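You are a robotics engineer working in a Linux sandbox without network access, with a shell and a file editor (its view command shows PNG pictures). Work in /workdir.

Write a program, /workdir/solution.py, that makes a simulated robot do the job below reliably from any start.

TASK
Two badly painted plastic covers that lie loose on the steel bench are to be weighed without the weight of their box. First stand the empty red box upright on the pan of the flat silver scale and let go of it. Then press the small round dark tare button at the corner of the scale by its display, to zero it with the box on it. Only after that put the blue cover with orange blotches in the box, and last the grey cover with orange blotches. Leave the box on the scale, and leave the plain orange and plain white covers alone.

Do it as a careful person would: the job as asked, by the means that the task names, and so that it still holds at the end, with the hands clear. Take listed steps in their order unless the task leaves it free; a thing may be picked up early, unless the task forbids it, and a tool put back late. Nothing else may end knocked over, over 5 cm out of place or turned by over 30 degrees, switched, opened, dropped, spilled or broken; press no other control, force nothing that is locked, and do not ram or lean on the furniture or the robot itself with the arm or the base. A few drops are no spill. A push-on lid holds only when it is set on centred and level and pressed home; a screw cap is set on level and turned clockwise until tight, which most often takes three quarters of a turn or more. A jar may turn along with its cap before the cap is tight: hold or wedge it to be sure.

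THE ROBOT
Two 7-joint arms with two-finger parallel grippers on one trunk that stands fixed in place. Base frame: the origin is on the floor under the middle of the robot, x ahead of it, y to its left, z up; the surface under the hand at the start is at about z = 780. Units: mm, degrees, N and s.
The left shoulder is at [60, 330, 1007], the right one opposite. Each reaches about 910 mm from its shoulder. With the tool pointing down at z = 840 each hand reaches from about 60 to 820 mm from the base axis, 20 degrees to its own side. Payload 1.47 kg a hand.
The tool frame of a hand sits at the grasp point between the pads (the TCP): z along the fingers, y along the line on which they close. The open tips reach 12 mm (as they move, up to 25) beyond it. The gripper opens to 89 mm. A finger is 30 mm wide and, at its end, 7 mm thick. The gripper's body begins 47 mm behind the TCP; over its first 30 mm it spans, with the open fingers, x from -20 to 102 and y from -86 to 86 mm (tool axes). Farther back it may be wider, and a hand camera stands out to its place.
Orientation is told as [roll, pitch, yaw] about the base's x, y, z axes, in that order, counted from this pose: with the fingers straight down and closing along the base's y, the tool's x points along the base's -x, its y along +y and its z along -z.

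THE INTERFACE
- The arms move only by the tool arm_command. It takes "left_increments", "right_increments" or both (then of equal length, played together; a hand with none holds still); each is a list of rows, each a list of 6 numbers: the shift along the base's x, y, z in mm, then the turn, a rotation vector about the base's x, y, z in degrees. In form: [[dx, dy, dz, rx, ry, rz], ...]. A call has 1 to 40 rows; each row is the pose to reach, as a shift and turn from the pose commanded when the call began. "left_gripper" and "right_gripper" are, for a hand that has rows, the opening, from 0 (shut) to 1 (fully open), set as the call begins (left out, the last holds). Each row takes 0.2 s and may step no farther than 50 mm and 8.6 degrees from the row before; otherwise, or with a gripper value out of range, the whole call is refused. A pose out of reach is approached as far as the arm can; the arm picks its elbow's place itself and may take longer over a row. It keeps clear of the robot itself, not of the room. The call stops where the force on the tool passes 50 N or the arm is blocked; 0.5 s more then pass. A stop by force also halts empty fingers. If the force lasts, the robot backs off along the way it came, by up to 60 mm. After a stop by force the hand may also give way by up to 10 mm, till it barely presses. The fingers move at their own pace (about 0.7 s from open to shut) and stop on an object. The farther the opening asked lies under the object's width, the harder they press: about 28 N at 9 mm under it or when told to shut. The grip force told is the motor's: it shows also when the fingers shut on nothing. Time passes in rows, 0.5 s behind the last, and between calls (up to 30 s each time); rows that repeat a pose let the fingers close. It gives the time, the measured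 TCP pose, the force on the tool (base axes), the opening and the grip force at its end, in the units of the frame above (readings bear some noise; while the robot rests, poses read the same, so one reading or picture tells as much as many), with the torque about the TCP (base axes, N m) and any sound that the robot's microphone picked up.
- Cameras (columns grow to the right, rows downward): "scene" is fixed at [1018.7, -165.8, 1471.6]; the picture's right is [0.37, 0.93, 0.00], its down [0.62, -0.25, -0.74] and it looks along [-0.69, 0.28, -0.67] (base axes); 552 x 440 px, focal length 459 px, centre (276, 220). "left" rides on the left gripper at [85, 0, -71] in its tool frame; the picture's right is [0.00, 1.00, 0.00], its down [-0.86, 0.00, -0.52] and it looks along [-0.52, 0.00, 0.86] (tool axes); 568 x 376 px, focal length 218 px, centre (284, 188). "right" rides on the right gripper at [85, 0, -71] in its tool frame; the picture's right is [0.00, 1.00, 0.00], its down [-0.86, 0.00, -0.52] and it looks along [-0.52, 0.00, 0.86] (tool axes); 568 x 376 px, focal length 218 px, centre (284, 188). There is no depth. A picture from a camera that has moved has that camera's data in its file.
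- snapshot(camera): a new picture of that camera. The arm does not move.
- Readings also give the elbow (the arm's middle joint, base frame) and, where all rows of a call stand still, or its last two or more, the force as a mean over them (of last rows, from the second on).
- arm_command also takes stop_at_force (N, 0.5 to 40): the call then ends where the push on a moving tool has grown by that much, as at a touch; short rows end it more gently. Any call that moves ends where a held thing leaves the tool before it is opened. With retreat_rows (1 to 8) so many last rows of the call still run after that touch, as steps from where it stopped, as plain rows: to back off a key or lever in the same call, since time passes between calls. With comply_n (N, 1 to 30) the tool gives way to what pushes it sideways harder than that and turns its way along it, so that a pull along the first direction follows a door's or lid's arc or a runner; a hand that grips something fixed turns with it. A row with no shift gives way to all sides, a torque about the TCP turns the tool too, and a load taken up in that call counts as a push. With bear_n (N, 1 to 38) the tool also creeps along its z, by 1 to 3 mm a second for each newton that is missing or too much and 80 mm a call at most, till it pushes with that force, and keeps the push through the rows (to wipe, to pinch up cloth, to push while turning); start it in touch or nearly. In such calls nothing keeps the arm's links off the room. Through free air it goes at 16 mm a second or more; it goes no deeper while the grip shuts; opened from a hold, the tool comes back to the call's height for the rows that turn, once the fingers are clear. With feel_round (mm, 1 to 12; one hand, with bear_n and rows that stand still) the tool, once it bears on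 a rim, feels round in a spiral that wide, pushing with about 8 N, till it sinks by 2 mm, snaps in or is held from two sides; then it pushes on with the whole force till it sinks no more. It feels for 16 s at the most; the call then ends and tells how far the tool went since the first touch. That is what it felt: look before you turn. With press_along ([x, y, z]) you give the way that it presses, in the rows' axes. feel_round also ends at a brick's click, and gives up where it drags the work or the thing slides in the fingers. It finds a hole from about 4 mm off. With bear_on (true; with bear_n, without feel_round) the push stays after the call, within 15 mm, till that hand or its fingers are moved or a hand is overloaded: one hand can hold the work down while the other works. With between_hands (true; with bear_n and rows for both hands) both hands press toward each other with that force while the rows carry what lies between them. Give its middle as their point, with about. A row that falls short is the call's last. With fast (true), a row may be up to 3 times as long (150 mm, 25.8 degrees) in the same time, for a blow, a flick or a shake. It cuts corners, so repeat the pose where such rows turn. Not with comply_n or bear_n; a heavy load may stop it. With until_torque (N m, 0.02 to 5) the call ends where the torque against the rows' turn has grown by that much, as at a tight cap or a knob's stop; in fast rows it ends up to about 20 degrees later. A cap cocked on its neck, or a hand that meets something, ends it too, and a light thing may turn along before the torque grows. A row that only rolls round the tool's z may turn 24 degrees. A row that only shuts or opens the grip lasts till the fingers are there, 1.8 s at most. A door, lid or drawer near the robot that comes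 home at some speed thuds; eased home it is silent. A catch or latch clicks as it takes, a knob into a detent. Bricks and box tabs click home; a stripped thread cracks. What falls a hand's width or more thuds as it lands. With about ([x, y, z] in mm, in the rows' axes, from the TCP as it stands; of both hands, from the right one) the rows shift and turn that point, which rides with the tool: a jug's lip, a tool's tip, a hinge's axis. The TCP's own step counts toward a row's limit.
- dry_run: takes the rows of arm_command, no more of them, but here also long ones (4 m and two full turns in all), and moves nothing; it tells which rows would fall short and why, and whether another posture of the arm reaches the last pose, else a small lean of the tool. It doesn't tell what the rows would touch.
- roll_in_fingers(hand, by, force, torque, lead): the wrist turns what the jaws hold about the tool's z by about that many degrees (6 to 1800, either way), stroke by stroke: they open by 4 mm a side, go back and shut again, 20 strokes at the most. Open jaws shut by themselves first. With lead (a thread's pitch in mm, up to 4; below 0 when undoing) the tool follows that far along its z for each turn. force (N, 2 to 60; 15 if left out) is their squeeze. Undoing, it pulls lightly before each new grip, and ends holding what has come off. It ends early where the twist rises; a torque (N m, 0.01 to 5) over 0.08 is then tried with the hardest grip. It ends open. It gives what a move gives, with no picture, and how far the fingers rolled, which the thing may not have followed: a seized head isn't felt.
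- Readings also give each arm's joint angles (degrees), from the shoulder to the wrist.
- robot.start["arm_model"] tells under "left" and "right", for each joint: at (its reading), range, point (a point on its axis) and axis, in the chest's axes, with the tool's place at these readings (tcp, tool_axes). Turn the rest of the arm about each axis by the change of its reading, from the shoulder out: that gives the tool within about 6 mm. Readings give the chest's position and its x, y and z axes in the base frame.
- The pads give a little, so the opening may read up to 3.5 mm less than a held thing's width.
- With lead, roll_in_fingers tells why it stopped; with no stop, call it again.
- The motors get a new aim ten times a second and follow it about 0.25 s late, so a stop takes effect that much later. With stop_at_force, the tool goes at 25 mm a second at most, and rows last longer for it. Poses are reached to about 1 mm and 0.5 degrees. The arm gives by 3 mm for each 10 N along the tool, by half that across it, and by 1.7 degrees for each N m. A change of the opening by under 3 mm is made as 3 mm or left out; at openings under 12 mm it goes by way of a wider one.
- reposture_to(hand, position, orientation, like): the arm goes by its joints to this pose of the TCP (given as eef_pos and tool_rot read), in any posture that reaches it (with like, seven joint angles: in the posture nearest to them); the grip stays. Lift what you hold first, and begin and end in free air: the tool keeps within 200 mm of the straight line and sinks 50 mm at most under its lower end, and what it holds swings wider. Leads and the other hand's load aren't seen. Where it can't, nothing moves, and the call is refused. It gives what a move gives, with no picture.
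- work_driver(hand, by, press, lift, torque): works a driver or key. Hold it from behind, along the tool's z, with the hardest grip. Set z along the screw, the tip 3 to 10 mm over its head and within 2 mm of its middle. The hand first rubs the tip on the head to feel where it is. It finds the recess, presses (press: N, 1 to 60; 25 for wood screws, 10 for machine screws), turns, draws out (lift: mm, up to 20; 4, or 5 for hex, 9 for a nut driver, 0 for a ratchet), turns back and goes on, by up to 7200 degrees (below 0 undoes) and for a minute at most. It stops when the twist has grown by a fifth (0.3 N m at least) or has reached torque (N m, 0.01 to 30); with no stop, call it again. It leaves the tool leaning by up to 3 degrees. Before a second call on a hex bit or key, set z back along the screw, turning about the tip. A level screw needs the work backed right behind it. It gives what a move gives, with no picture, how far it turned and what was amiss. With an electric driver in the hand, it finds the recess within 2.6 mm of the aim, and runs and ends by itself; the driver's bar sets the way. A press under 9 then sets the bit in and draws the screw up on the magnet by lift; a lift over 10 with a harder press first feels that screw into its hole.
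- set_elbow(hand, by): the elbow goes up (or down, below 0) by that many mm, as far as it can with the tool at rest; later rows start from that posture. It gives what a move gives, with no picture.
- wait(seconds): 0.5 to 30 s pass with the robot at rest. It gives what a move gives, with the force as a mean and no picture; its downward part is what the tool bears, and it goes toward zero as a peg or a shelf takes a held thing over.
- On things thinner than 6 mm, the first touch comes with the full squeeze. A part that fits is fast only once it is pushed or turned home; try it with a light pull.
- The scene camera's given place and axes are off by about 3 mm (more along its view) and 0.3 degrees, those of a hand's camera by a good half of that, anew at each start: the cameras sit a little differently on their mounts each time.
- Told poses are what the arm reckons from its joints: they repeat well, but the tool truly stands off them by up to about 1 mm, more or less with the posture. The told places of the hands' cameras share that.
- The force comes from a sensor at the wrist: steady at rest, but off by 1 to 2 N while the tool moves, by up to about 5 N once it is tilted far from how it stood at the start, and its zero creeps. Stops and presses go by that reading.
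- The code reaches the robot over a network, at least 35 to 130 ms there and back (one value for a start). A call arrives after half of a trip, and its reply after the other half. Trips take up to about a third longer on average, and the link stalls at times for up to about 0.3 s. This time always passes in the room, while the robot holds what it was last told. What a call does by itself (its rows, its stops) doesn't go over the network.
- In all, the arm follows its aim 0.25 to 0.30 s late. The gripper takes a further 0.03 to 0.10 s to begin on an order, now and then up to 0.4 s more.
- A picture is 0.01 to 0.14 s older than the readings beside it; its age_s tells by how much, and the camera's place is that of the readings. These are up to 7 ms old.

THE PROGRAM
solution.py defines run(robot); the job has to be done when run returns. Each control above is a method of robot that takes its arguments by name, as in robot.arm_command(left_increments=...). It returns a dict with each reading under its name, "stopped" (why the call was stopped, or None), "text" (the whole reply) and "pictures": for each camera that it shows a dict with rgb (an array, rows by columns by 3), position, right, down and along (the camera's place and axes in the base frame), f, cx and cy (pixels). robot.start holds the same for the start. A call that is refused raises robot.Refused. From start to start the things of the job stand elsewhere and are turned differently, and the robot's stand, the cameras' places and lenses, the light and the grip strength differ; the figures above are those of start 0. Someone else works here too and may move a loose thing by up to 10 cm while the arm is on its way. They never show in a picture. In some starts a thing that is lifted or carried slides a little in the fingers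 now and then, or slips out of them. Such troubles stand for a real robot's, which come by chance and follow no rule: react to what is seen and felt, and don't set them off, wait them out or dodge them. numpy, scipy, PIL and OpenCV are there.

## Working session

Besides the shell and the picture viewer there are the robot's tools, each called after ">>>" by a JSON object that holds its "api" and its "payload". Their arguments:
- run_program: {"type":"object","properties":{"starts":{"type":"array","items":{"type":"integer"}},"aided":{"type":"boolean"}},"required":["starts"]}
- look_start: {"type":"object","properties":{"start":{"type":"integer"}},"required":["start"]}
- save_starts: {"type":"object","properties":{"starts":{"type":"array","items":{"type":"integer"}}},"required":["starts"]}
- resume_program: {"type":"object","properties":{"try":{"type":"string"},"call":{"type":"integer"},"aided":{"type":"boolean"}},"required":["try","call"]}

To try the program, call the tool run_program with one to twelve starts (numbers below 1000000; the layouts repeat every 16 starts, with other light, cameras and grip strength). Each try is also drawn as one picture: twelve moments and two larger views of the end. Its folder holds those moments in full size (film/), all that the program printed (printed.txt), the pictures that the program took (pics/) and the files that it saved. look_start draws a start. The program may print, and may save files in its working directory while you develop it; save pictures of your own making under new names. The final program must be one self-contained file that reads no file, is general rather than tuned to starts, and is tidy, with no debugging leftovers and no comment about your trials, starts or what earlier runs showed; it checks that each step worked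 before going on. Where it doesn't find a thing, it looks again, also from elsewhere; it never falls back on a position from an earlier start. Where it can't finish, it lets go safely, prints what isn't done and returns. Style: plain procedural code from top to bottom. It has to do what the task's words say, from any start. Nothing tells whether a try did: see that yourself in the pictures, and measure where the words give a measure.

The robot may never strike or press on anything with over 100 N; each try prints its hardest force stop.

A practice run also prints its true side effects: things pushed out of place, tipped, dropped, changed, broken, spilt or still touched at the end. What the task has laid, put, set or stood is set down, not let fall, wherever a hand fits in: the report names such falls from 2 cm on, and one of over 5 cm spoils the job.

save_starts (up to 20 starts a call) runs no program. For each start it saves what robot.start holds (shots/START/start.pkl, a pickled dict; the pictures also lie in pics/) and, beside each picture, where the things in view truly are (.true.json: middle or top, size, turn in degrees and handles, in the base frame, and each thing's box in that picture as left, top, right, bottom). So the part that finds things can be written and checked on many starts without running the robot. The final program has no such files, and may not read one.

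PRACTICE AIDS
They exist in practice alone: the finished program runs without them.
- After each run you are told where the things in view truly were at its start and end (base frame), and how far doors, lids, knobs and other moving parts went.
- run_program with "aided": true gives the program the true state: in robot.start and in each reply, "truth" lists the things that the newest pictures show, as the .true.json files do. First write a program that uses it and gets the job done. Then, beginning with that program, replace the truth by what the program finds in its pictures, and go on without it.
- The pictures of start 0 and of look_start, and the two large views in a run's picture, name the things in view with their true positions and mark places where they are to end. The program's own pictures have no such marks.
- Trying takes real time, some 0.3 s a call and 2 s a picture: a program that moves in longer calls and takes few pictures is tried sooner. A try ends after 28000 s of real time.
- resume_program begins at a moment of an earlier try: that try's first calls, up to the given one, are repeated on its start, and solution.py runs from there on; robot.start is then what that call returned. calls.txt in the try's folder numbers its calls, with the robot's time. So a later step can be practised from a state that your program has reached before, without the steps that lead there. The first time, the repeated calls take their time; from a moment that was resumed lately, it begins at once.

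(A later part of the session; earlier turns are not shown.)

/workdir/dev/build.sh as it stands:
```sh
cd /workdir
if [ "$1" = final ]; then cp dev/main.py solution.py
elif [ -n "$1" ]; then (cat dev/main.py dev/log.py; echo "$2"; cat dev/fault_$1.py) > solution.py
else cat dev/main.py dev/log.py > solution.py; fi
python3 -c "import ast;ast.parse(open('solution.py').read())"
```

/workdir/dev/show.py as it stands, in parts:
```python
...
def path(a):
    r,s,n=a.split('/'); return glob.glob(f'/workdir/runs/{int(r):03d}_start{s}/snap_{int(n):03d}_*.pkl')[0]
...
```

>>> {"api": "run_program", "payload": {"starts": [100,101,102,103,104,105,106,107,108,109,110,111], "aided": false}}

```text
start 100: the program ran to its end; ended at 127 s after 73 calls; force stops 0; side effects: none; picture: runs/017_start100/film.png
truly, at the start (base frame, mm): red reject box middle [612.0, 3.0, 807.0], turned 92.0 degrees; parts scale pan top [678.0, -190.0, 798.0], turned -90.0 degrees; parts scale tare button middle [574.0, -245.0, 799.0], slid to -0.0 (shut 0.0, open 2.0); scrapped cover middle [547.0, 135.0, 795.0], turned 145.0 degrees; scrapped cover middle [305.0, 50.0, 795.0], turned -133.0 degrees; loose bench cover middle [585.0, 230.0, 795.0], turned -10.0 degrees; loose bench cover middle [580.0, 350.0, 795.0], turned -65.0 degrees; loose bench cover middle [655.0, 280.0, 795.0], turned -85.0 degrees; loose bench cover middle [665.0, 390.0, 795.0], turned -104.0 degrees; loose bench cover middle [585.0, 470.0, 795.0], turned -96.0 degrees; unpainted cover middle [755.0, 80.0, 799.0], turned -92.0 degrees; parts scale middle [660.0, -190.0, 789.0], turned -90.0 degrees
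truly, at the end (base frame, mm): red reject box middle [677.0, -188.0, 825.0], turned 91.0 degrees; parts scale pan top [678.0, -190.0, 798.0], turned -90.0 degrees; parts scale tare button middle [574.0, -245.0, 799.0], slid to -0.0 (shut 0.0, open 2.0); scrapped cover middle [681.0, -211.0, 817.0], turned 161.0 degrees; scrapped cover middle [679.0, -150.0, 817.0], turned -49.0 degrees; tray ticket middle [600.0, -400.0, 780.0], turned -86.0 degrees; marker pen middle [620.0, -530.0, 789.0], turned -20.0 degrees; loose bench cover middle [585.0, 470.0, 795.0], turned -96.0 degrees
truly, parts that move: parts scale tare button slides from 0 (shut) to 2 (open) mm: -0 at the start, -0 to 2 on the way, -0 at the end; stop button slides from 0 (shut) to 5 (open) mm: -0 at the start, -0 to -0 on the way, -0 at the end; zero button slides from 0 (shut) to 5 (open) mm: -0 at the start, -0 to -0 on the way, -0 at the end; speed dial turns from -90 (shut) to 90 (open) degrees: 0 at the start, 0 to 0 on the way, 0 at the end; start button slides from 0 (shut) to 5 (open) mm: -0 at the start, -0 to -0 on the way, -0 at the end; emergency stop slides from 0 (shut) to 8 (open) mm: 0 at the start, 0 to 0 on the way, 0 at the end; main switch turns from 0 (shut) to 90 (open) degrees: 90 at the start, 90 to 90 on the way, 90 at the end
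Done: the box stands on the tared scale with both covers in it.

start 101: the program ran to its end; ended at 147 s after 82 calls; force stops 0; side effects: none; picture: runs/017_start101/film.png
truly, at the start (base frame, mm): red reject box middle [573.0, 128.0, 807.0], turned 85.0 degrees; parts scale pan top [628.0, -140.0, 798.0], turned -90.0 degrees; parts scale tare button middle [524.0, -195.0, 799.0], slid to -0.0 (shut 0.0, open 2.0); scrapped cover middle [355.0, 286.0, 795.0], turned 11.0 degrees; scrapped cover middle [281.0, 109.0, 795.0], turned -50.0 degrees; parts scale middle [610.0, -140.0, 789.0], turned -90.0 degrees; loose bench cover middle [535.0, 280.0, 795.0], turned -10.0 degrees; tray ticket middle [550.0, -350.0, 780.0], turned -86.0 degrees; loose bench cover middle [530.0, 400.0, 795.0], turned -65.0 degrees; loose bench cover middle [605.0, 330.0, 795.0], turned -85.0 degrees
truly, at the end (base frame, mm): red reject box middle [629.0, -140.0, 825.0], turned 90.0 degrees; parts scale pan top [628.0, -140.0, 798.0], turned -90.0 degrees; parts scale tare button middle [524.0, -195.0, 799.0], slid to -0.0 (shut 0.0, open 2.0); scrapped cover middle [631.0, -161.0, 817.0], turned 161.0 degrees; scrapped cover middle [632.0, -101.0, 817.0], turned -49.0 degrees; tray ticket middle [550.0, -350.0, 780.0], turned -86.0 degrees; marker pen middle [570.0, -480.0, 789.0], turned -20.0 degrees; loose bench cover middle [535.0, 520.0, 795.0], turned -96.0 degrees; masking tape middle [570.0, -610.0, 792.0], turned -90.0 degrees; loose bench cover middle [530.0, 400.0, 795.0], turned -65.0 degrees; rubber stamp middle [670.0, -310.0, 819.0], turned -90.0 degrees
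truly, parts that move: parts scale tare button slides from 0 (shut) to 2 (open) mm: -0 at the start, -0 to 2 on the way, -0 at the end; stop button slides from 0 (shut) to 5 (open) mm: -0 at the start, -0 to -0 on the way, -0 at the end; zero button slides from 0 (shut) to 5 (open) mm: -0 at the start, -0 to -0 on the way, -0 at the end; speed dial turns from -90 (shut) to 90 (open) degrees: 0 at the start, 0 to 0 on the way, 0 at the end; start button slides from 0 (shut) to 5 (open) mm: -0 at the start, -0 to -0 on the way, -0 at the end; emergency stop slides from 0 (shut) to 8 (open) mm: 0 at the start, 0 to 0 on the way, 0 at the end; main switch turns from 0 (shut) to 90 (open) degrees: 90 at the start, 90 to 90 on the way, 90 at the end
Done: the box stands on the tared scale with both covers in it.

start 102: the program ran to its end; ended at 238 s after 134 calls; force stops 0; side effects: none; picture: runs/017_start102/film.png
truly, at the start (base frame, mm): red reject box middle [643.0, 66.0, 807.0], turned 91.0 degrees; parts scale pan top [678.0, -140.0, 798.0], turned -90.0 degrees; parts scale tare button middle [574.0, -195.0, 799.0], slid to -0.0 (shut 0.0, open 2.0); scrapped cover middle [483.0, 279.0, 795.0], turned 36.0 degrees; scrapped cover middle [361.0, 228.0, 795.0], turned 165.0 degrees; loose bench cover middle [585.0, 280.0, 795.0], turned -10.0 degrees; loose bench cover middle [580.0, 400.0, 795.0], turned -65.0 degrees
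truly, at the end (base frame, mm): red reject box middle [677.0, -140.0, 825.0], turned 90.0 degrees; parts scale pan top [678.0, -140.0, 798.0], turned -90.0 degrees; parts scale tare button middle [574.0, -195.0, 799.0], slid to -0.0 (shut 0.0, open 2.0); scrapped cover middle [687.0, -134.0, 814.0], turned -107.0 degrees; scrapped cover middle [689.0, -195.0, 814.0], turned 177.0 degrees; tray ticket middle [600.0, -350.0, 780.0], turned -86.0 degrees; marker pen middle [620.0, -480.0, 789.0], turned -20.0 degrees
truly, parts that move: parts scale tare button slides from 0 (shut) to 2 (open) mm: -0 at the start, -0 to 2 on the way, -0 at the end; stop button slides from 0 (shut) to 5 (open) mm: -0 at the start, -0 to -0 on the way, -0 at the end; zero button slides from 0 (shut) to 5 (open) mm: -0 at the start, -0 to -0 on the way, -0 at the end; speed dial turns from -90 (shut) to 90 (open) degrees: 0 at the start, 0 to 0 on the way, 0 at the end; start button slides from 0 (shut) to 5 (open) mm: -0 at the start, -0 to -0 on the way, -0 at the end; emergency stop slides from 0 (shut) to 8 (open) mm: 0 at the start, 0 to 0 on the way, 0 at the end; main switch turns from 0 (shut) to 90 (open) degrees: 90 at the start, 90 to 90 on the way, 90 at the end
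Done: the box stands on the tared scale with both covers in it.

start 103: the program ran to its end; ended at 136 s after 77 calls; force stops 0; side effects: none; picture: runs/017_start103/film.png
truly, at the start (base frame, mm): red reject box middle [596.0, 26.0, 807.0], turned -122.0 degrees; parts scale pan top [678.0, -190.0, 798.0], turned -90.0 degrees; parts scale tare button middle [574.0, -245.0, 799.0], slid to -0.0 (shut 0.0, open 2.0); scrapped cover middle [419.0, 237.0, 795.0], turned -111.0 degrees; scrapped cover middle [322.0, 164.0, 795.0], turned 132.0 degrees; loose bench cover middle [585.0, 230.0, 795.0], turned -10.0 degrees; parts scale middle [660.0, -190.0, 789.0], turned -90.0 degrees; loose bench cover middle [580.0, 350.0, 795.0], turned -65.0 degrees
truly, at the end (base frame, mm): red reject box middle [682.0, -189.0, 825.0], turned -89.0 degrees; parts scale pan top [678.0, -190.0, 798.0], turned -90.0 degrees; parts scale tare button middle [574.0, -245.0, 799.0], slid to -0.0 (shut 0.0, open 2.0); scrapped cover middle [687.0, -210.0, 817.0], turned -19.0 degrees; scrapped cover middle [691.0, -156.0, 817.0], turned 160.0 degrees; tray ticket middle [600.0, -400.0, 780.0], turned -86.0 degrees; marker pen middle [620.0, -530.0, 789.0], turned -20.0 degrees; loose bench cover middle [585.0, 470.0, 795.0], turned -96.0 degrees
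truly, parts that move: parts scale tare button slides from 0 (shut) to 2 (open) mm: -0 at the start, -0 to 2 on the way, -0 at the end; stop button slides from 0 (shut) to 5 (open) mm: -0 at the start, -0 to -0 on the way, -0 at the end; zero button slides from 0 (shut) to 5 (open) mm: -0 at the start, -0 to -0 on the way, -0 at the end; speed dial turns from -90 (shut) to 90 (open) degrees: 0 at the start, 0 to 0 on the way, 0 at the end; start button slides from 0 (shut) to 5 (open) mm: -0 at the start, -0 to -0 on the way, -0 at the end; emergency stop slides from 0 (shut) to 8 (open) mm: 0 at the start, 0 to 0 on the way, 0 at the end; main switch turns from 0 (shut) to 90 (open) degrees: 90 at the start, 90 to 90 on the way, 90 at the end; jig spindle 4 turns from 0 (shut) to 360 (open) degrees: -0 at the start, -0 to -0 on the way, -0 at the end
Done: the box stands on the tared scale with both covers in it.

start 104: the program ran to its end; ended at 140 s after 73 calls; force stops 0; side effects: none; picture: runs/017_start104/film.png
truly, at the start (base frame, mm): red reject box middle [409.0, 43.0, 807.0], turned 176.0 degrees; parts scale pan top [578.0, -140.0, 798.0], turned -90.0 degrees; parts scale tare button middle [474.0, -195.0, 799.0], slid to -0.0 (shut 0.0, open 2.0); scrapped cover middle [456.0, 218.0, 795.0], turned -161.0 degrees; scrapped cover middle [251.0, 175.0, 795.0], turned 154.0 degrees; parts scale middle [560.0, -140.0, 789.0], turned -90.0 degrees; loose bench cover middle [485.0, 280.0, 795.0], turned -10.0 degrees; tray ticket middle [500.0, -350.0, 780.0], turned -86.0 degrees; rubber stamp middle [620.0, -310.0, 819.0], turned -90.0 degrees; zero button middle [759.0, -219.0, 952.0], slid to -0.0 (shut 0.0, open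 5.0); loose bench cover middle [480.0, 400.0, 795.0], turned -65.0 degrees; loose bench cover middle [555.0, 330.0, 795.0], turned -85.0 degrees; start button middle [760.0, -104.0, 891.0], slid to -0.0 (shut 0.0, open 5.0); stop button middle [760.0, -161.0, 891.0], slid to -0.0 (shut 0.0, open 5.0)
truly, at the end (base frame, mm): red reject box middle [577.0, -141.0, 825.0], turned -89.0 degrees; parts scale pan top [578.0, -140.0, 798.0], turned -90.0 degrees; parts scale tare button middle [474.0, -195.0, 799.0], slid to -0.0 (shut 0.0, open 2.0); scrapped cover middle [581.0, -161.0, 817.0], turned -19.0 degrees; scrapped cover middle [584.0, -107.0, 817.0], turned 161.0 degrees; tray ticket middle [500.0, -350.0, 780.0], turned -86.0 degrees; marker pen middle [520.0, -480.0, 789.0], turned -20.0 degrees; loose bench cover middle [485.0, 520.0, 795.0], turned -96.0 degrees; loose bench cover middle [480.0, 400.0, 795.0], turned -65.0 degrees; masking tape middle [520.0, -610.0, 792.0], turned -90.0 degrees; rubber stamp middle [620.0, -310.0, 819.0], turned -90.0 degrees; loose bench cover middle [560.0, 550.0, 795.0], turned -82.0 degrees; ink pad middle [675.0, -418.0, 788.0], turned -90.0 degrees; loose bench cover middle [565.0, 440.0, 795.0], turned -104.0 degrees; parts scale middle [560.0, -140.0, 789.0], turned -90.0 degrees; loose bench cover middle [485.0, 280.0, 795.0], turned -10.0 degrees
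truly, parts that move: parts scale tare button slides from 0 (shut) to 2 (open) mm: -0 at the start, -0 to 2 on the way, -0 at the end; zero button slides from 0 (shut) to 5 (open) mm: -0 at the start, -0 to -0 on the way, -0 at the end; start button slides from 0 (shut) to 5 (open) mm: -0 at the start, -0 to -0 on the way, -0 at the end; stop button slides from 0 (shut) to 5 (open) mm: -0 at the start, -0 to -0 on the way, -0 at the end; speed dial turns from -90 (shut) to 90 (open) degrees: 0 at the start, 0 to 0 on the way, 0 at the end; emergency stop slides from 0 (shut) to 8 (open) mm: 0 at the start, 0 to 0 on the way, 0 at the end; main switch turns from 0 (shut) to 90 (open) degrees: 90 at the start, 90 to 90 on the way, 90 at the end
Done: the box stands on the tared scale with both covers in it.

start 105: the program ran to its end; ended at 183 s after 105 calls; force stops 0; side effects: none; picture: runs/017_start105/film.png
truly, at the start (base frame, mm): red reject box middle [435.0, 124.0, 807.0], turned 26.0 degrees; parts scale pan top [628.0, -90.0, 798.0], turned -90.0 degrees; parts scale tare button middle [524.0, -145.0, 799.0], slid to -0.0 (shut 0.0, open 2.0); scrapped cover middle [417.0, 286.0, 795.0], turned -52.0 degrees; scrapped cover middle [292.0, 263.0, 795.0], turned 154.0 degrees; loose bench cover middle [535.0, 330.0, 795.0], turned -10.0 degrees; loose bench cover middle [530.0, 450.0, 795.0], turned -65.0 degrees; loose bench cover middle [605.0, 380.0, 795.0], turned -85.0 degrees; parts scale middle [610.0, -90.0, 789.0], turned -90.0 degrees; unpainted cover middle [705.0, 180.0, 799.0], turned -92.0 degrees; loose bench cover middle [615.0, 490.0, 795.0], turned -104.0 degrees; tray ticket middle [550.0, -300.0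, 780.0], turned -86.0 degrees
truly, at the end (base frame, mm): red reject box middle [626.0, -90.0, 825.0], turned 91.0 degrees; parts scale pan top [628.0, -90.0, 798.0], turned -90.0 degrees; parts scale tare button middle [524.0, -145.0, 799.0], slid to -0.0 (shut 0.0, open 2.0); scrapped cover middle [629.0, -114.0, 817.0], turned -20.0 degrees; scrapped cover middle [641.0, -59.0, 817.0], turned 146.0 degrees; marker pen middle [570.0, -430.0, 789.0], turned -20.0 degrees; tray ticket middle [550.0, -300.0, 780.0], turned -86.0 degrees; masking tape middle [570.0, -560.0, 792.0], turned -90.0 degrees; loose bench cover middle [530.0, 450.0, 795.0], turned -65.0 degrees; loose bench cover middle [535.0, 570.0, 795.0], turned -96.0 degrees; loose bench cover middle [535.0, 330.0, 795.0], turned -10.0 degrees
truly, parts that move: parts scale tare button slides from 0 (shut) to 2 (open) mm: -0 at the start, -0 to 2 on the way, -0 at the end; stop button slides from 0 (shut) to 5 (open) mm: -0 at the start, -0 to -0 on the way, -0 at the end; zero button slides from 0 (shut) to 5 (open) mm: -0 at the start, -0 to -0 on the way, -0 at the end; speed dial turns from -90 (shut) to 90 (open) degrees: 0 at the start, 0 to 0 on the way, 0 at the end; start button slides from 0 (shut) to 5 (open) mm: -0 at the start, -0 to -0 on the way, -0 at the end; emergency stop slides from 0 (shut) to 8 (open) mm: 0 at the start, 0 to 0 on the way, 0 at the end; main switch turns from 0 (shut) to 90 (open) degrees: 90 at the start, 90 to 90 on the way, 90 at the end
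Done: the box stands on the tared scale with both covers in it.

start 106: the program ran to its end; ended at 181 s after 101 calls; force stops 0; side effects: none; picture: runs/017_start106/film.png
truly, at the start (base frame, mm): red reject box middle [434.0, 43.0, 807.0], turned 24.0 degrees; parts scale pan top [578.0, -190.0, 798.0], turned -90.0 degrees; parts scale tare button middle [474.0, -245.0, 799.0], slid to -0.0 (shut 0.0, open 2.0); scrapped cover middle [394.0, 190.0, 795.0], turned -173.0 degrees; scrapped cover middle [274.0, 111.0, 795.0], turned -32.0 degrees; loose bench cover middle [485.0, 230.0, 795.0], turned -10.0 degrees; parts scale middle [560.0, -190.0, 789.0], turned -90.0 degrees; loose bench cover middle [555.0, 280.0, 795.0], turned -85.0 degrees; loose bench cover middle [480.0, 350.0, 795.0], turned -65.0 degrees; unpainted cover middle [655.0, 80.0, 799.0], turned -92.0 degrees; tray ticket middle [500.0, -400.0, 780.0], turned -86.0 degrees
truly, at the end (base frame, mm): red reject box middle [580.0, -189.0, 825.0], turned 91.0 degrees; parts scale pan top [578.0, -190.0, 798.0], turned -90.0 degrees; parts scale tare button middle [474.0, -245.0, 799.0], slid to -0.0 (shut 0.0, open 2.0); scrapped cover middle [603.0, -192.0, 814.0], turned -108.0 degrees; scrapped cover middle [564.0, -176.0, 814.0], turned 71.0 degrees; tray ticket middle [500.0, -400.0, 780.0], turned -86.0 degrees; marker pen middle [520.0, -530.0, 789.0], turned -20.0 degrees; loose bench cover middle [485.0, 470.0, 795.0], turned -96.0 degrees; rubber stamp middle [620.0, -360.0, 819.0], turned -90.0 degrees; loose bench cover middle [480.0, 350.0, 795.0], turned -65.0 degrees; parts scale middle [560.0, -190.0, 789.0], turned -90.0 degrees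; masking tape middle [520.0, -660.0, 792.0], turned -90.0 degrees; loose bench cover middle [560.0, 500.0, 795.0], turned -82.0 degrees; ink pad middle [675.0, -468.0, 788.0], turned -90.0 degrees; loose bench cover middle [565.0, 390.0, 795.0], turned -104.0 degrees
truly, parts that move: parts scale tare button slides from 0 (shut) to 2 (open) mm: -0 at the start, -0 to 1.2 on the way, -0 at the end; stop button slides from 0 (shut) to 5 (open) mm: -0 at the start, -0 to -0 on the way, -0 at the end; zero button slides from 0 (shut) to 5 (open) mm: -0 at the start, -0 to -0 on the way, -0 at the end; speed dial turns from -90 (shut) to 90 (open) degrees: 0 at the start, 0 to 0 on the way, 0 at the end; start button slides from 0 (shut) to 5 (open) mm: -0 at the start, -0 to -0 on the way, -0 at the end; emergency stop slides from 0 (shut) to 8 (open) mm: 0 at the start, 0 to 0 on the way, 0 at the end; main switch turns from 0 (shut) to 90 (open) degrees: 90 at the start, 90 to 90 on the way, 90 at the end
Done: the box stands on the tared scale with both covers in it.

start 107: the program ran to its end; ended at 130 s after 73 calls; force stops 0; side effects: none; picture: runs/017_start107/film.png
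truly, at the start (base frame, mm): red reject box middle [489.0, 119.0, 807.0], turned 169.0 degrees; parts scale pan top [578.0, -140.0, 798.0], turned -90.0 degrees; parts scale tare button middle [474.0, -195.0, 799.0], slid to -0.0 (shut 0.0, open 2.0); scrapped cover middle [418.0, 250.0, 795.0], turned -95.0 degrees; scrapped cover middle [248.0, 151.0, 795.0], turned 135.0 degrees; loose bench cover middle [485.0, 280.0, 795.0], turned -10.0 degrees; loose bench cover middle [480.0, 400.0, 795.0], turned -65.0 degrees; loose bench cover middle [555.0, 330.0, 795.0], turned -85.0 degrees; loose bench cover middle [565.0, 440.0, 795.0], turned -104.0 degrees; parts scale middle [560.0, -140.0, 789.0], turned -90.0 degrees; unpainted cover middle [655.0, 130.0, 799.0], turned -92.0 degrees; loose bench cover middle [485.0, 520.0, 795.0], turned -96.0 degrees; unpainted cover middle [657.0, 50.0, 799.0], turned -92.0 degrees; yellow blanks box middle [685.0, 90.0, 807.0], turned -90.0 degrees; unpainted cover middle [711.0, 130.0, 799.0], turned -87.0 degrees; zero button middle [760.0, -219.0, 952.0], slid to -0.0 (shut 0.0, open 5.0)
truly, at the end (base frame, mm): red reject box middle [579.0, -138.0, 825.0], turned 91.0 degrees; parts scale pan top [578.0, -140.0, 798.0], turned -90.0 degrees; parts scale tare button middle [474.0, -195.0, 799.0], slid to -0.0 (shut 0.0, open 2.0); scrapped cover middle [582.0, -161.0, 817.0], turned -20.0 degrees; scrapped cover middle [587.0, -106.0, 817.0], turned 160.0 degrees; tray ticket middle [500.0, -350.0, 780.0], turned -86.0 degrees; marker pen middle [520.0, -480.0, 789.0], turned -20.0 degrees; loose bench cover middle [485.0, 520.0, 795.0], turned -96.0 degrees; loose bench cover middle [480.0, 400.0, 795.0],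 turned -65.0 degrees; masking tape middle [520.0, -610.0, 792.0], turned -90.0 degrees; rubber stamp middle [620.0, -310.0, 819.0], turned -90.0 degrees; loose bench cover middle [560.0, 550.0, 795.0], turned -82.0 degrees; ink pad middle [675.0, -418.0, 788.0], turned -90.0 degrees; loose bench cover middle [565.0, 440.0, 795.0], turned -104.0 degrees; parts scale middle [560.0, -140.0, 789.0], turned -90.0 degrees; loose bench cover middle [485.0, 280.0, 795.0], turned -10.0 degrees
truly, parts that move: parts scale tare button slides from 0 (shut) to 2 (open) mm: -0 at the start, -0 to 2 on the way, -0 at the end; zero button slides from 0 (shut) to 5 (open) mm: -0 at the start, -0 to -0 on the way, -0 at the end; start button slides from 0 (shut) to 5 (open) mm: -0 at the start, -0 to -0 on the way, -0 at the end; stop button slides from 0 (shut) to 5 (open) mm: -0 at the start, -0 to -0 on the way, -0 at the end; speed dial turns from -90 (shut) to 90 (open) degrees: 0 at the start, 0 to 0 on the way, 0 at the end; emergency stop slides from 0 (shut) to 8 (open) mm: 0 at the start, 0 to 0 on the way, 0 at the end; main switch turns from 0 (shut) to 90 (open) degrees: 90 at the start, 90 to 90 on the way, 90 at the end
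Done: the box stands on the tared scale with both covers in it.

start 108: the program ran to its end; ended at 218 s after 128 calls; force stops 0; side effects: none; picture: runs/017_start108/film.png
truly, at the start (base frame, mm): red reject box middle [500.0, 70.0, 807.0], turned -90.0 degrees; parts scale pan top [628.0, -140.0, 798.0], turned -90.0 degrees; parts scale tare button middle [524.0, -195.0, 799.0], slid to -0.0 (shut 0.0, open 2.0); scrapped cover middle [460.0, 239.0, 795.0], turned 83.0 degrees; scrapped cover middle [258.0, 109.0, 795.0], turned 68.0 degrees; loose bench cover middle [535.0, 280.0, 795.0], turned -10.0 degrees; parts scale middle [610.0, -140.0, 789.0], turned -90.0 degrees; loose bench cover middle [530.0, 400.0, 795.0], turned -65.0 degrees; loose bench cover middle [605.0, 330.0, 795.0], turned -85.0 degrees
truly, at the end (base frame, mm): red reject box middle [627.0, -140.0, 825.0], turned -90.0 degrees; parts scale pan top [628.0, -140.0, 798.0], turned -90.0 degrees; parts scale tare button middle [524.0, -195.0, 799.0], slid to -0.0 (shut 0.0, open 2.0); scrapped cover middle [643.0, -131.0, 815.0], turned -106.0 degrees; scrapped cover middle [610.0, -183.0, 817.0], turned 132.0 degrees; tray ticket middle [550.0, -350.0, 780.0], turned -86.0 degrees; marker pen middle [570.0, -480.0, 789.0], turned -20.0 degrees; masking tape middle [570.0, -610.0, 792.0], turned -90.0 degrees; rubber stamp middle [670.0, -310.0, 819.0], turned -90.0 degrees
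truly, parts that move: parts scale tare button slides from 0 (shut) to 2 (open) mm: -0 at the start, -0 to 2 on the way, -0 at the end; stop button slides from 0 (shut) to 5 (open) mm: -0 at the start, -0 to -0 on the way, -0 at the end; zero button slides from 0 (shut) to 5 (open) mm: -0 at the start, -0 to -0 on the way, -0 at the end; start button slides from 0 (shut) to 5 (open) mm: -0 at the start, -0 to -0 on the way, -0 at the end; speed dial turns from -90 (shut) to 90 (open) degrees: 0 at the start, 0 to 0 on the way, 0 at the end; emergency stop slides from 0 (shut) to 8 (open) mm: 0 at the start, 0 to 0 on the way, 0 at the end; main switch turns from 0 (shut) to 90 (open) degrees: 90 at the start, 90 to 90 on the way, 90 at the end
Done: the box stands on the tared scale with both covers in it.

start 109: the program ran to its end; ended at 132 s after 73 calls; force stops 0; side effects: none; picture: runs/017_start109/film.png
truly, at the start (base frame, mm): red reject box middle [534.0, 139.0, 807.0], turned -21.0 degrees; parts scale pan top [628.0, -90.0, 798.0], turned -90.0 degrees; parts scale tare button middle [524.0, -145.0, 799.0], slid to -0.0 (shut 0.0, open 2.0); scrapped cover middle [356.0, 126.0, 795.0], turned -41.0 degrees; scrapped cover middle [269.0, 98.0, 795.0], turned 39.0 degrees; loose bench cover middle [535.0, 330.0, 795.0], turned -10.0 degrees; loose bench cover middle [530.0, 450.0, 795.0], turned -65.0 degrees; loose bench cover middle [605.0, 380.0, 795.0], turned -85.0 degrees; tray ticket middle [550.0, -300.0, 780.0], turned -86.0 degrees; parts scale middle [610.0, -90.0, 789.0], turned -90.0 degrees; unpainted cover middle [705.0, 180.0, 799.0], turned -92.0 degrees; loose bench cover middle [615.0, 490.0, 795.0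], turned -104.0 degrees; rubber stamp middle [670.0, -260.0, 819.0], turned -90.0 degrees; unpainted cover middle [707.0, 100.0, 799.0], turned -92.0 degrees
truly, at the end (base frame, mm): red reject box middle [628.0, -89.0, 825.0], turned -90.0 degrees; parts scale pan top [628.0, -90.0, 798.0], turned -90.0 degrees; parts scale tare button middle [524.0, -145.0, 799.0], slid to -0.0 (shut 0.0, open 2.0); scrapped cover middle [634.0, -111.0, 817.0], turned -19.0 degrees; scrapped cover middle [636.0, -56.0, 817.0], turned 160.0 degrees; marker pen middle [570.0, -430.0, 789.0], turned -20.0 degrees; tray ticket middle [550.0, -300.0, 780.0], turned -86.0 degrees; masking tape middle [570.0, -560.0, 792.0], turned -90.0 degrees; loose bench cover middle [530.0, 450.0, 795.0], turned -65.0 degrees; loose bench cover middle [535.0, 570.0, 795.0], turned -96.0 degrees
truly, parts that move: parts scale tare button slides from 0 (shut) to 2 (open) mm: -0 at the start, -0 to 2 on the way, -0 at the end; stop button slides from 0 (shut) to 5 (open) mm: -0 at the start, -0 to -0 on the way, -0 at the end; zero button slides from 0 (shut) to 5 (open) mm: -0 at the start, -0 to -0 on the way, -0 at the end; speed dial turns from -90 (shut) to 90 (open) degrees: 0 at the start, 0 to 0 on the way, 0 at the end; start button slides from 0 (shut) to 5 (open) mm: -0 at the start, -0 to -0 on the way, -0 at the end; emergency stop slides from 0 (shut) to 8 (open) mm: 0 at the start, 0 to 0 on the way, 0 at the end; main switch turns from 0 (shut) to 90 (open) degrees: 90 at the start, 90 to 90 on the way, 90 at the end
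Done: the box stands on the tared scale with both covers in it.

start 110: the program ran to its end; ended at 132 s after 73 calls; force stops 0; side effects: none; picture: runs/017_start110/film.png
truly, at the start (base frame, mm): red reject box middle [521.0, 155.0, 807.0], turned 81.0 degrees; parts scale pan top [578.0, -140.0, 798.0], turned -90.0 degrees; parts scale tare button middle [474.0, -195.0, 799.0], slid to -0.0 (shut 0.0, open 2.0); scrapped cover middle [402.0, 224.0, 795.0], turned 105.0 degrees; scrapped cover middle [305.0, 88.0, 795.0], turned -132.0 degrees; loose bench cover middle [485.0, 280.0, 795.0], turned -10.0 degrees; loose bench cover middle [555.0, 330.0, 795.0], turned -85.0 degrees; loose bench cover middle [480.0, 400.0, 795.0], turned -65.0 degrees; loose bench cover middle [565.0, 440.0, 795.0], turned -104.0 degrees; unpainted cover middle [655.0, 130.0, 799.0], turned -92.0 degrees; loose bench cover middle [485.0, 520.0, 795.0], turned -96.0 degrees; unpainted cover middle [657.0, 50.0, 799.0], turned -92.0 degrees; parts scale middle [560.0, -140.0, 789.0], turned -90.0 degrees; yellow blanks box middle [685.0, 90.0, 807.0], turned -90.0 degrees; unpainted cover middle [711.0, 130.0, 799.0], turned -87.0 degrees; loose bench cover middle [560.0, 550.0, 795.0], turned -82.0 degrees
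truly, at the end (base frame, mm): red reject box middle [578.0, -140.0, 825.0], turned 91.0 degrees; parts scale pan top [578.0, -140.0, 798.0], turned -90.0 degrees; parts scale tare button middle [474.0, -195.0, 799.0], slid to -0.0 (shut 0.0, open 2.0); scrapped cover middle [580.0, -162.0, 817.0], turned 161.0 degrees; scrapped cover middle [586.0, -109.0, 817.0], turned -19.0 degrees; tray ticket middle [500.0, -350.0, 780.0], turned -86.0 degrees; marker pen middle [520.0, -480.0, 789.0], turned -20.0 degrees; loose bench cover middle [485.0, 520.0, 795.0], turned -96.0 degrees; loose bench cover middle [480.0, 400.0, 795.0], turned -65.0 degrees; masking tape middle [520.0, -610.0, 792.0], turned -90.0 degrees; rubber stamp middle [620.0, -310.0, 819.0], turned -90.0 degrees; loose bench cover middle [560.0, 550.0, 795.0], turned -82.0 degrees; ink pad middle [675.0, -418.0, 788.0], turned -90.0 degrees; loose bench cover middle [565.0, 440.0, 795.0], turned -104.0 degrees; parts scale middle [560.0, -140.0, 789.0], turned -90.0 degrees; loose bench cover middle [485.0, 280.0, 795.0], turned -10.0 degrees
truly, parts that move: parts scale tare button slides from 0 (shut) to 2 (open) mm: -0 at the start, -0 to 2 on the way, -0 at the end; zero button slides from 0 (shut) to 5 (open) mm: -0 at the start, -0 to -0 on the way, -0 at the end; stop button slides from 0 (shut) to 5 (open) mm: -0 at the start, -0 to -0 on the way, -0 at the end; speed dial turns from -90 (shut) to 90 (open) degrees: 0 at the start, 0 to 0 on the way, 0 at the end; start button slides from 0 (shut) to 5 (open) mm: -0 at the start, -0 to -0 on the way, -0 at the end; emergency stop slides from 0 (shut) to 8 (open) mm: 0 at the start, 0 to 0 on the way, 0 at the end; main switch turns from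 0 (shut) to 90 (open) degrees: 90 at the start, 90 to 90 on the way, 90 at the end
Done: the box stands on the tared scale with both covers in it.

start 111: the program ran to its end; ended at 149 s after 83 calls; force stops 0; side effects: none; picture: runs/017_start111/film.png
truly, at the start (base frame, mm): red reject box middle [505.0, -6.0, 807.0], turned 10.0 degrees; parts scale pan top [578.0, -190.0, 798.0], turned -90.0 degrees; parts scale tare button middle [474.0, -245.0, 799.0], slid to -0.0 (shut 0.0, open 2.0); scrapped cover middle [363.0, 166.0, 795.0], turned 134.0 degrees; scrapped cover middle [258.0, 50.0, 795.0], turned 103.0 degrees; loose bench cover middle [485.0, 230.0, 795.0], turned -10.0 degrees; parts scale middle [560.0, -190.0, 789.0], turned -90.0 degrees; tray ticket middle [500.0, -400.0, 780.0], turned -86.0 degrees; loose bench cover middle [555.0, 280.0, 795.0], turned -85.0 degrees; unpainted cover middle [655.0, 80.0, 799.0], turned -92.0 degrees; loose bench cover middle [480.0, 350.0, 795.0], turned -65.0 degrees; unpainted cover middle [657.0, 0.0, 799.0], turned -92.0 degrees
truly, at the end (base frame, mm): red reject box middle [575.0, -193.0, 825.0], turned 91.0 degrees; parts scale pan top [578.0, -190.0, 798.0], turned -90.0 degrees; parts scale tare button middle [474.0, -245.0, 799.0], slid to -0.0 (shut 0.0, open 2.0); scrapped cover middle [575.0, -214.0, 817.0], turned 161.0 degrees; scrapped cover middle [578.0, -162.0, 817.0], turned 161.0 degrees; tray ticket middle [500.0, -400.0, 780.0], turned -86.0 degrees; marker pen middle [520.0, -530.0, 789.0], turned -20.0 degrees; loose bench cover middle [485.0, 470.0, 795.0], turned -96.0 degrees; rubber stamp middle [620.0, -360.0, 819.0], turned -90.0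 degrees; loose bench cover middle [480.0, 350.0, 795.0], turned -65.0 degrees; parts scale middle [560.0, -190.0, 789.0], turned -90.0 degrees; masking tape middle [520.0, -660.0, 792.0], turned -90.0 degrees; loose bench cover middle [560.0, 500.0, 795.0], turned -82.0 degrees; ink pad middle [675.0, -468.0, 788.0], turned -90.0 degrees; loose bench cover middle [565.0, 390.0, 795.0], turned -104.0 degrees
truly, parts that move: parts scale tare button slides from 0 (shut) to 2 (open) mm: -0 at the start, -0 to 2 on the way, -0 at the end; stop button slides from 0 (shut) to 5 (open) mm: -0 at the start, -0 to -0 on the way, -0 at the end; zero button slides from 0 (shut) to 5 (open) mm: -0 at the start, -0 to -0 on the way, -0 at the end; speed dial turns from -90 (shut) to 90 (open) degrees: 0 at the start, 0 to 0 on the way, 0 at the end; start button slides from 0 (shut) to 5 (open) mm: -0 at the start, -0 to -0 on the way, -0 at the end; emergency stop slides from 0 (shut) to 8 (open) mm: 0 at the start, 0 to 0 on the way, 0 at the end; main switch turns from 0 (shut) to 90 (open) degrees: 90 at the start, 90 to 90 on the way, 90 at the end
Done: the box stands on the tared scale with both covers in it.
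```

View /workdir/runs/017_start102/film.png

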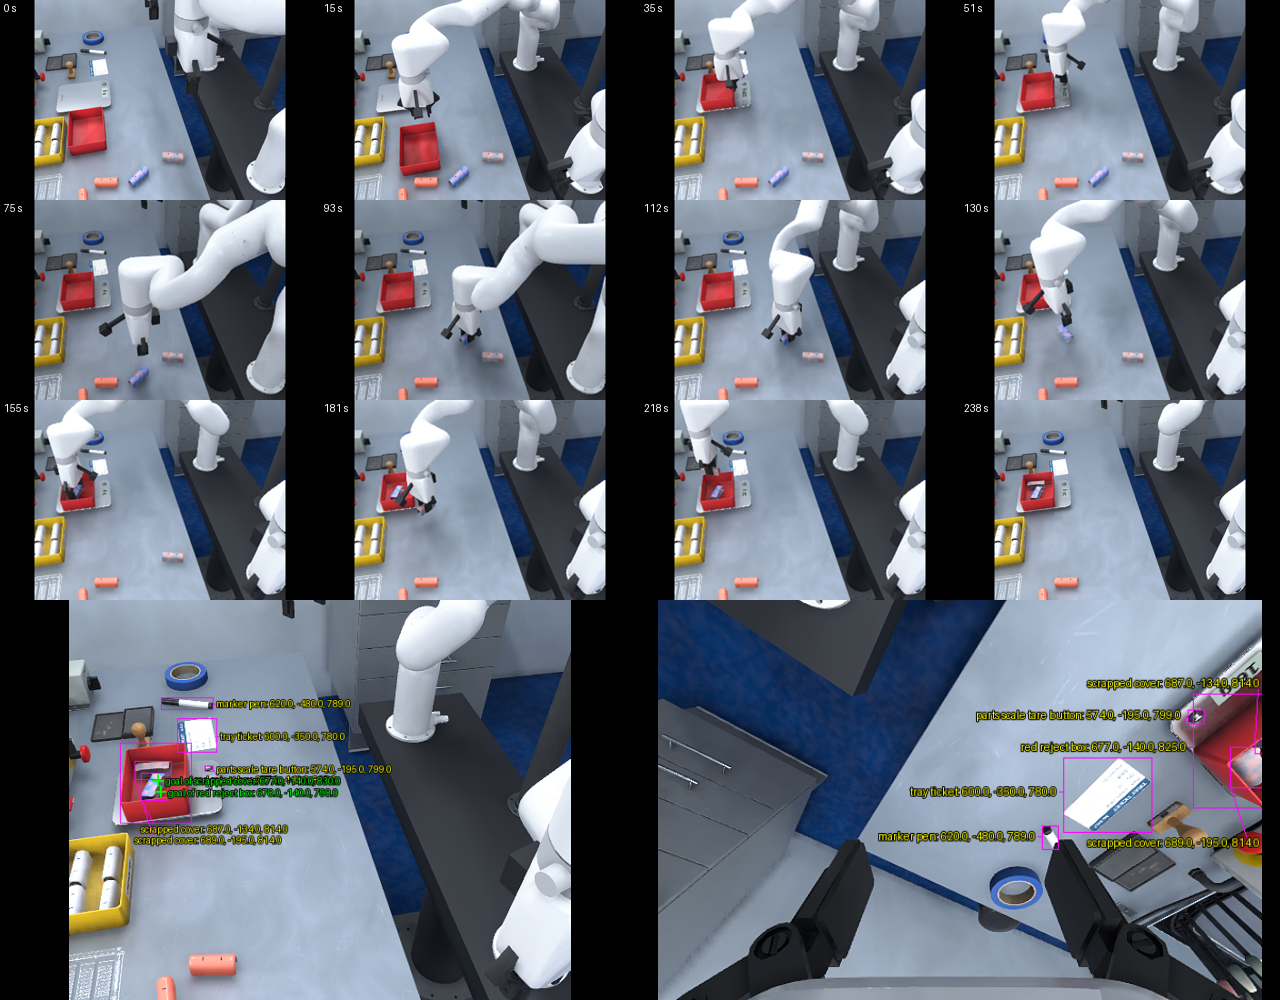

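```bash
cd /workdir && ls runs/017_start102 runs/017_start102/film; ls runs/017_start102/pics | head -80 | tr '\n' ' '; cut -c1-170 runs/017_start102/calls.txt | sed -n 40,140p
```

```text
runs/017_start102:
calls.txt
film
film.png
pics
printed.txt
solution.py

runs/017_start102/film:
00_0s.png
01_15s.png
02_35s.png
03_51s.png
04_75s.png
05_93s.png
06_112s.png
07_130s.png
08_155s.png
09_181s.png
10_218s.png
11_238s.png
000_left.json 000_left.png 000_right.json 000_right.png 000_scene.json 000_scene.png 004_right.json 004_right.png 006_right.json 006_right.png 011_right.json 011_right.png 012_scene.json 012_scene.png 014_right.json 014_right.png 018_right.json 018_right.png 025_right.json 025_right.png 034_right.json 034_right.png 036_right.json 036_right.png 038_right.json 038_right.png 047_right.json 047_right.png 049_right.json 049_right.png 053_left.json 053_left.png 057_left.json 057_left.png 061_left.json 061_left.png 072_left.json 072_left.png 073_scene.json 073_scene.png 077_right.json 077_right.png 080_right.json 080_right.png 088_right.json 088_right.png 089_scene.json 089_scene.png 091_right.json 091_right.png 094_right.json 094_right.png 097_right.json 097_right.png 105_right.json 105_right.png 114_right.json 114_right.png 117_right.json 117_right.png 120_right.json 120_right.png 127_right.json 127_right.png 133_right.json 133_right.png 139_right.json 139_right.png 144_right.json 144_right.png 156_right.json 156_right.png 157_scene.json 157_scene.png 159_right.json 159_right.png 40 60.4 s arm_command
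41 60.5 s snapshot
42 64.1 s arm_command
43 68.1 s arm_command
44 68.2 s snapshot
45 74.8 s arm_command
46 76.6 s arm_command
47 76.7 s snapshot
48 77.6 s arm_command
49 82.0 s arm_command
50 82.0 s snapshot
51 83.9 s arm_command
52 85.0 s arm_command
53 87.6 s arm_command
54 88.7 s arm_command
55 92.2 s arm_command
56 93.3 s arm_command
57 94.9 s arm_command
58 96.5 s arm_command
59 96.5 s snapshot
60 96.6 s snapshot
61 100.6 s arm_command
62 105.0 s arm_command
63 105.0 s snapshot
64 105.9 s arm_command
65 110.3 s arm_command
66 110.3 s snapshot
67 112.4 s arm_command
68 113.8 s arm_command
69 117.7 s arm_command
70 119.5 s arm_command
71 121.5 s arm_command
72 121.5 s snapshot
73 121.6 s snapshot
74 123.8 s arm_command
75 123.8 s snapshot
76 129.6 s arm_command
77 129.6 s snapshot
78 130.5 s arm_command
79 135.1 s arm_command
80 135.1 s snapshot
81 136.8 s arm_command
82 138.2 s arm_command
83 143.6 s arm_command
84 145.0 s arm_command
85 147.7 s arm_command
86 147.8 s snapshot
87 148.9 s arm_command
88 155.5 s arm_command
89 156.9 s arm_command
90 158.1 s arm_command
91 159.7 s arm_command
92 161.1 s arm_command
93 162.5 s arm_command
94 162.5 s snapshot
95 166.9 s arm_command
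96 167.0 s snapshot
97 167.9 s arm_command
98 172.3 s arm_command
99 172.4 s snapshot
100 174.1 s arm_command
101 175.6 s arm_command
102 180.7 s arm_command
103 182.1 s arm_command
104 184.5 s arm_command
105 184.5 s snapshot
106 185.8 s arm_command
107 189.0 s arm_command
108 190.2 s arm_command
109 191.1 s arm_command
110 191.2 s snapshot
111 196.3 s arm_command
112 199.7 s arm_command
113 200.8 s arm_command
114 201.8 s arm_command
115 201.8 s snapshot
116 206.8 s arm_command
117 210.0 s arm_command
118 211.2 s arm_command
119 212.2 s arm_command
120 212.3 s snapshot
121 217.7 s arm_command
122 223.2 s arm_command
123 224.3 s arm_command
124 225.4 s arm_command
125 226.7 s arm_command
126 228.5 s arm_command
127 229.9 s arm_command
128 230.9 s arm_command
129 232.7 s arm_command
130 232.8 s snapshot
131 232.8 s snapshot
132 234.3 s arm_command
133 234.4 s snapshot
134 238.4 s arm_command
```

```bash
cd /workdir && cat > dev/mont.py <<'E'
import sys,glob,os
from PIL import Image, ImageDraw
fs=sys.argv[2:]; cols=int(sys.argv[1])
ims=[Image.open(f).convert('RGB') for f in fs]
W,H=568,376
rows=(len(ims)+cols-1)//cols
out=Image.new('RGB',(W*cols,H*rows))
for i,(f,im) in enumerate(zip(fs,ims)):
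    im=im.resize((W,H)) if im.size!=(W,H) else im
    ImageDraw.Draw(im).text((4,4),f.split('/')[-3]+' '+os.path.basename(f),fill=(255,255,0))
    out.paste(im,(i%cols*W,i//cols*H))
os.makedirs('view',exist_ok=True); out.save('view/m.png')
E
P=runs/017_start102/pics; python3 dev/mont.py 3 $P/088_right.png $P/105_right.png $P/114_right.png $P/127_right.png $P/133_right.png $P/139_right.png $P/144_right.png $P/156_right.png $P/159_right.png
```

```text
(no output)
```

View /workdir/view/m.png

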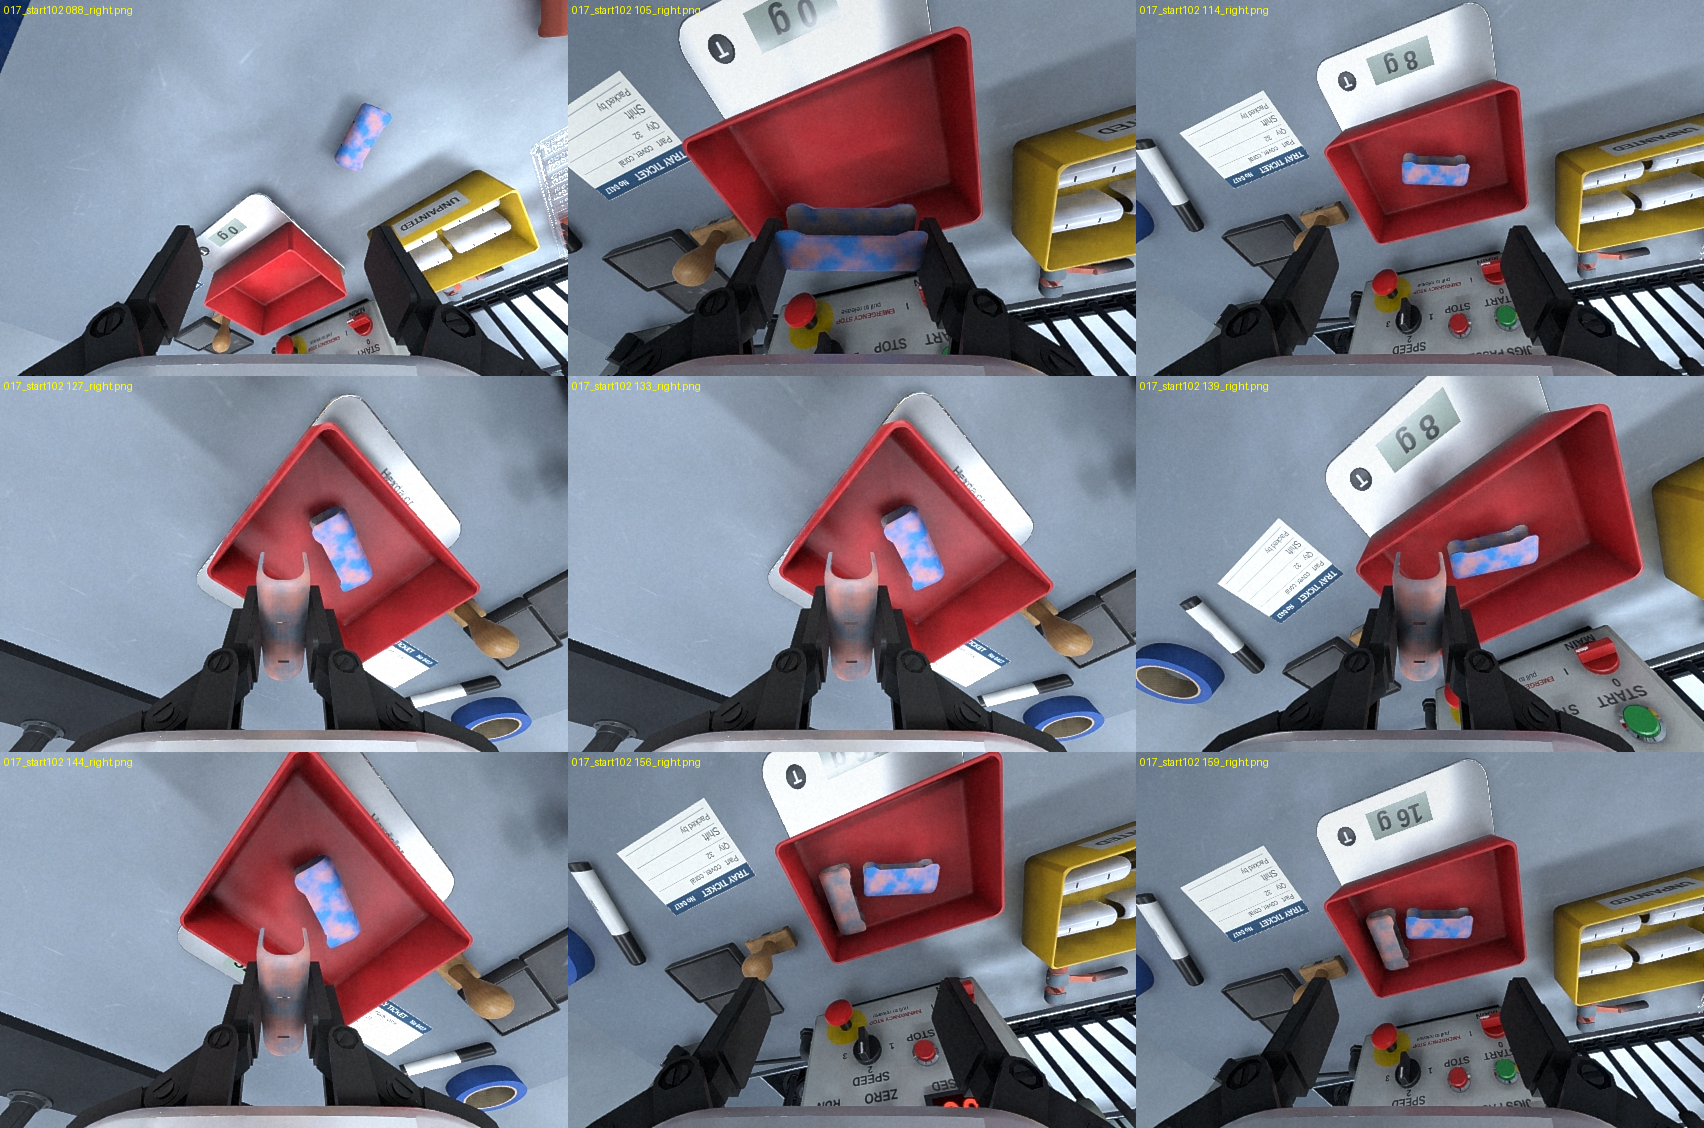

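```bash
cd /workdir && cp dev/main.py dev/main_v5.py && cat dev/log.py && sh dev/build.sh
```

```text
# ======== development logging (not part of the final program) ========
import pickle as _pk, functools as _ft, sys as _sys
_LOG = open("log.txt", "w")
_T = {"truth": None, "n": 0}
def _p(*a):
    print(f"[{now.get('time_s', 0):6.1f}]", *a, file=_LOG, flush=True)
def _f(x):
    if isinstance(x, np.ndarray): return np.round(x, 1).tolist() if x.size <= 6 else f"arr{x.shape}"
    if isinstance(x, dict): return "view"
    if isinstance(x, (list, tuple)): return [_f(y) for y in x] if len(x) < 5 else f"list{len(x)}"
    if isinstance(x, (float, np.floating)): return round(float(x), 1)
    return x
def _trace(name):
    fn = globals()[name]
    @_ft.wraps(fn)
    def w(*a, **k):
        _p(">", name, *[_f(x) for x in a if not hasattr(x, "arm_command")])
        r = fn(*a, **k)
        _p("<", name, _f(r))
        return r
    globals()[name] = w
for _n in "find pick_up lower put_down_here free_place set_aside check_box box_grip_as_seen reads_zero tare place_in_box".split():
    if _n in globals(): _trace(_n)
_command = command
def command(robot, hand, rows, opening=None, **o):
    r = _command(robot, hand, rows, opening, **o)
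    extra = [l for l in now["text"].split("\n") if not l.startswith(("left_", "right_", "chest", "time_s")) and "joints allow" not in l]
    _p("  cmd", hand, len(rows), _f(tool_pose(hand)), "w", now[hand + "_grip_width"], "gf", now[hand + "_grip_force"], "Fz", now[hand + "_wrist_force"][2], "j7", now[hand + "_joint angles"][6], o or "", "!!" + " | ".join(extra)[:230] if extra else "")
    return r
def look(robot, camera):
    r = robot.snapshot(camera=camera)
    _T["truth"] = r.get("truth"); _T["n"] += 1
    who = _sys._getframe(1).f_code.co_name
    pic = dict(r["pictures"][camera])
    _pk.dump({"pic": pic, "camera": camera, "truth": r.get("truth"), "known": dict(known), "grey": dict(bench_grey), "who": who,
              "now": {k: v for k, v in now.items() if k not in ("pictures", "truth")}}, open(f"snap_{_T['n']:03d}_{who}_{camera}.pkl", "wb"))
    _p("  look", _T["n"], camera, who)
    return make_view(camera, pic)
_see = see
def see(views, kind):
    r = _see(views, kind)
    e = ""
    if r and _T["truth"]:
        nm = {"box": "red reject box", "scale": "parts scale pan"}.get(kind, "scrapped cover")
        c = [t for t in _T["truth"] if t["name"] == nm]
        if c:
            t = min(c, key=lambda t: apart(t.get("centre", t.get("top")), known[kind])); p = t.get("centre", t.get("top"))
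            e = f"err {apart(p, known[kind]):.1f} {wrap(known[kind][3] - t['yaw'] - 90 * (kind == 'scale'), 180):.1f} tilt {t.get('tilt')} z {t.get('foot_top_z')}"
    _p("  see", kind, _f(known[kind]) if r else "NOT SEEN", e)
    return r
```

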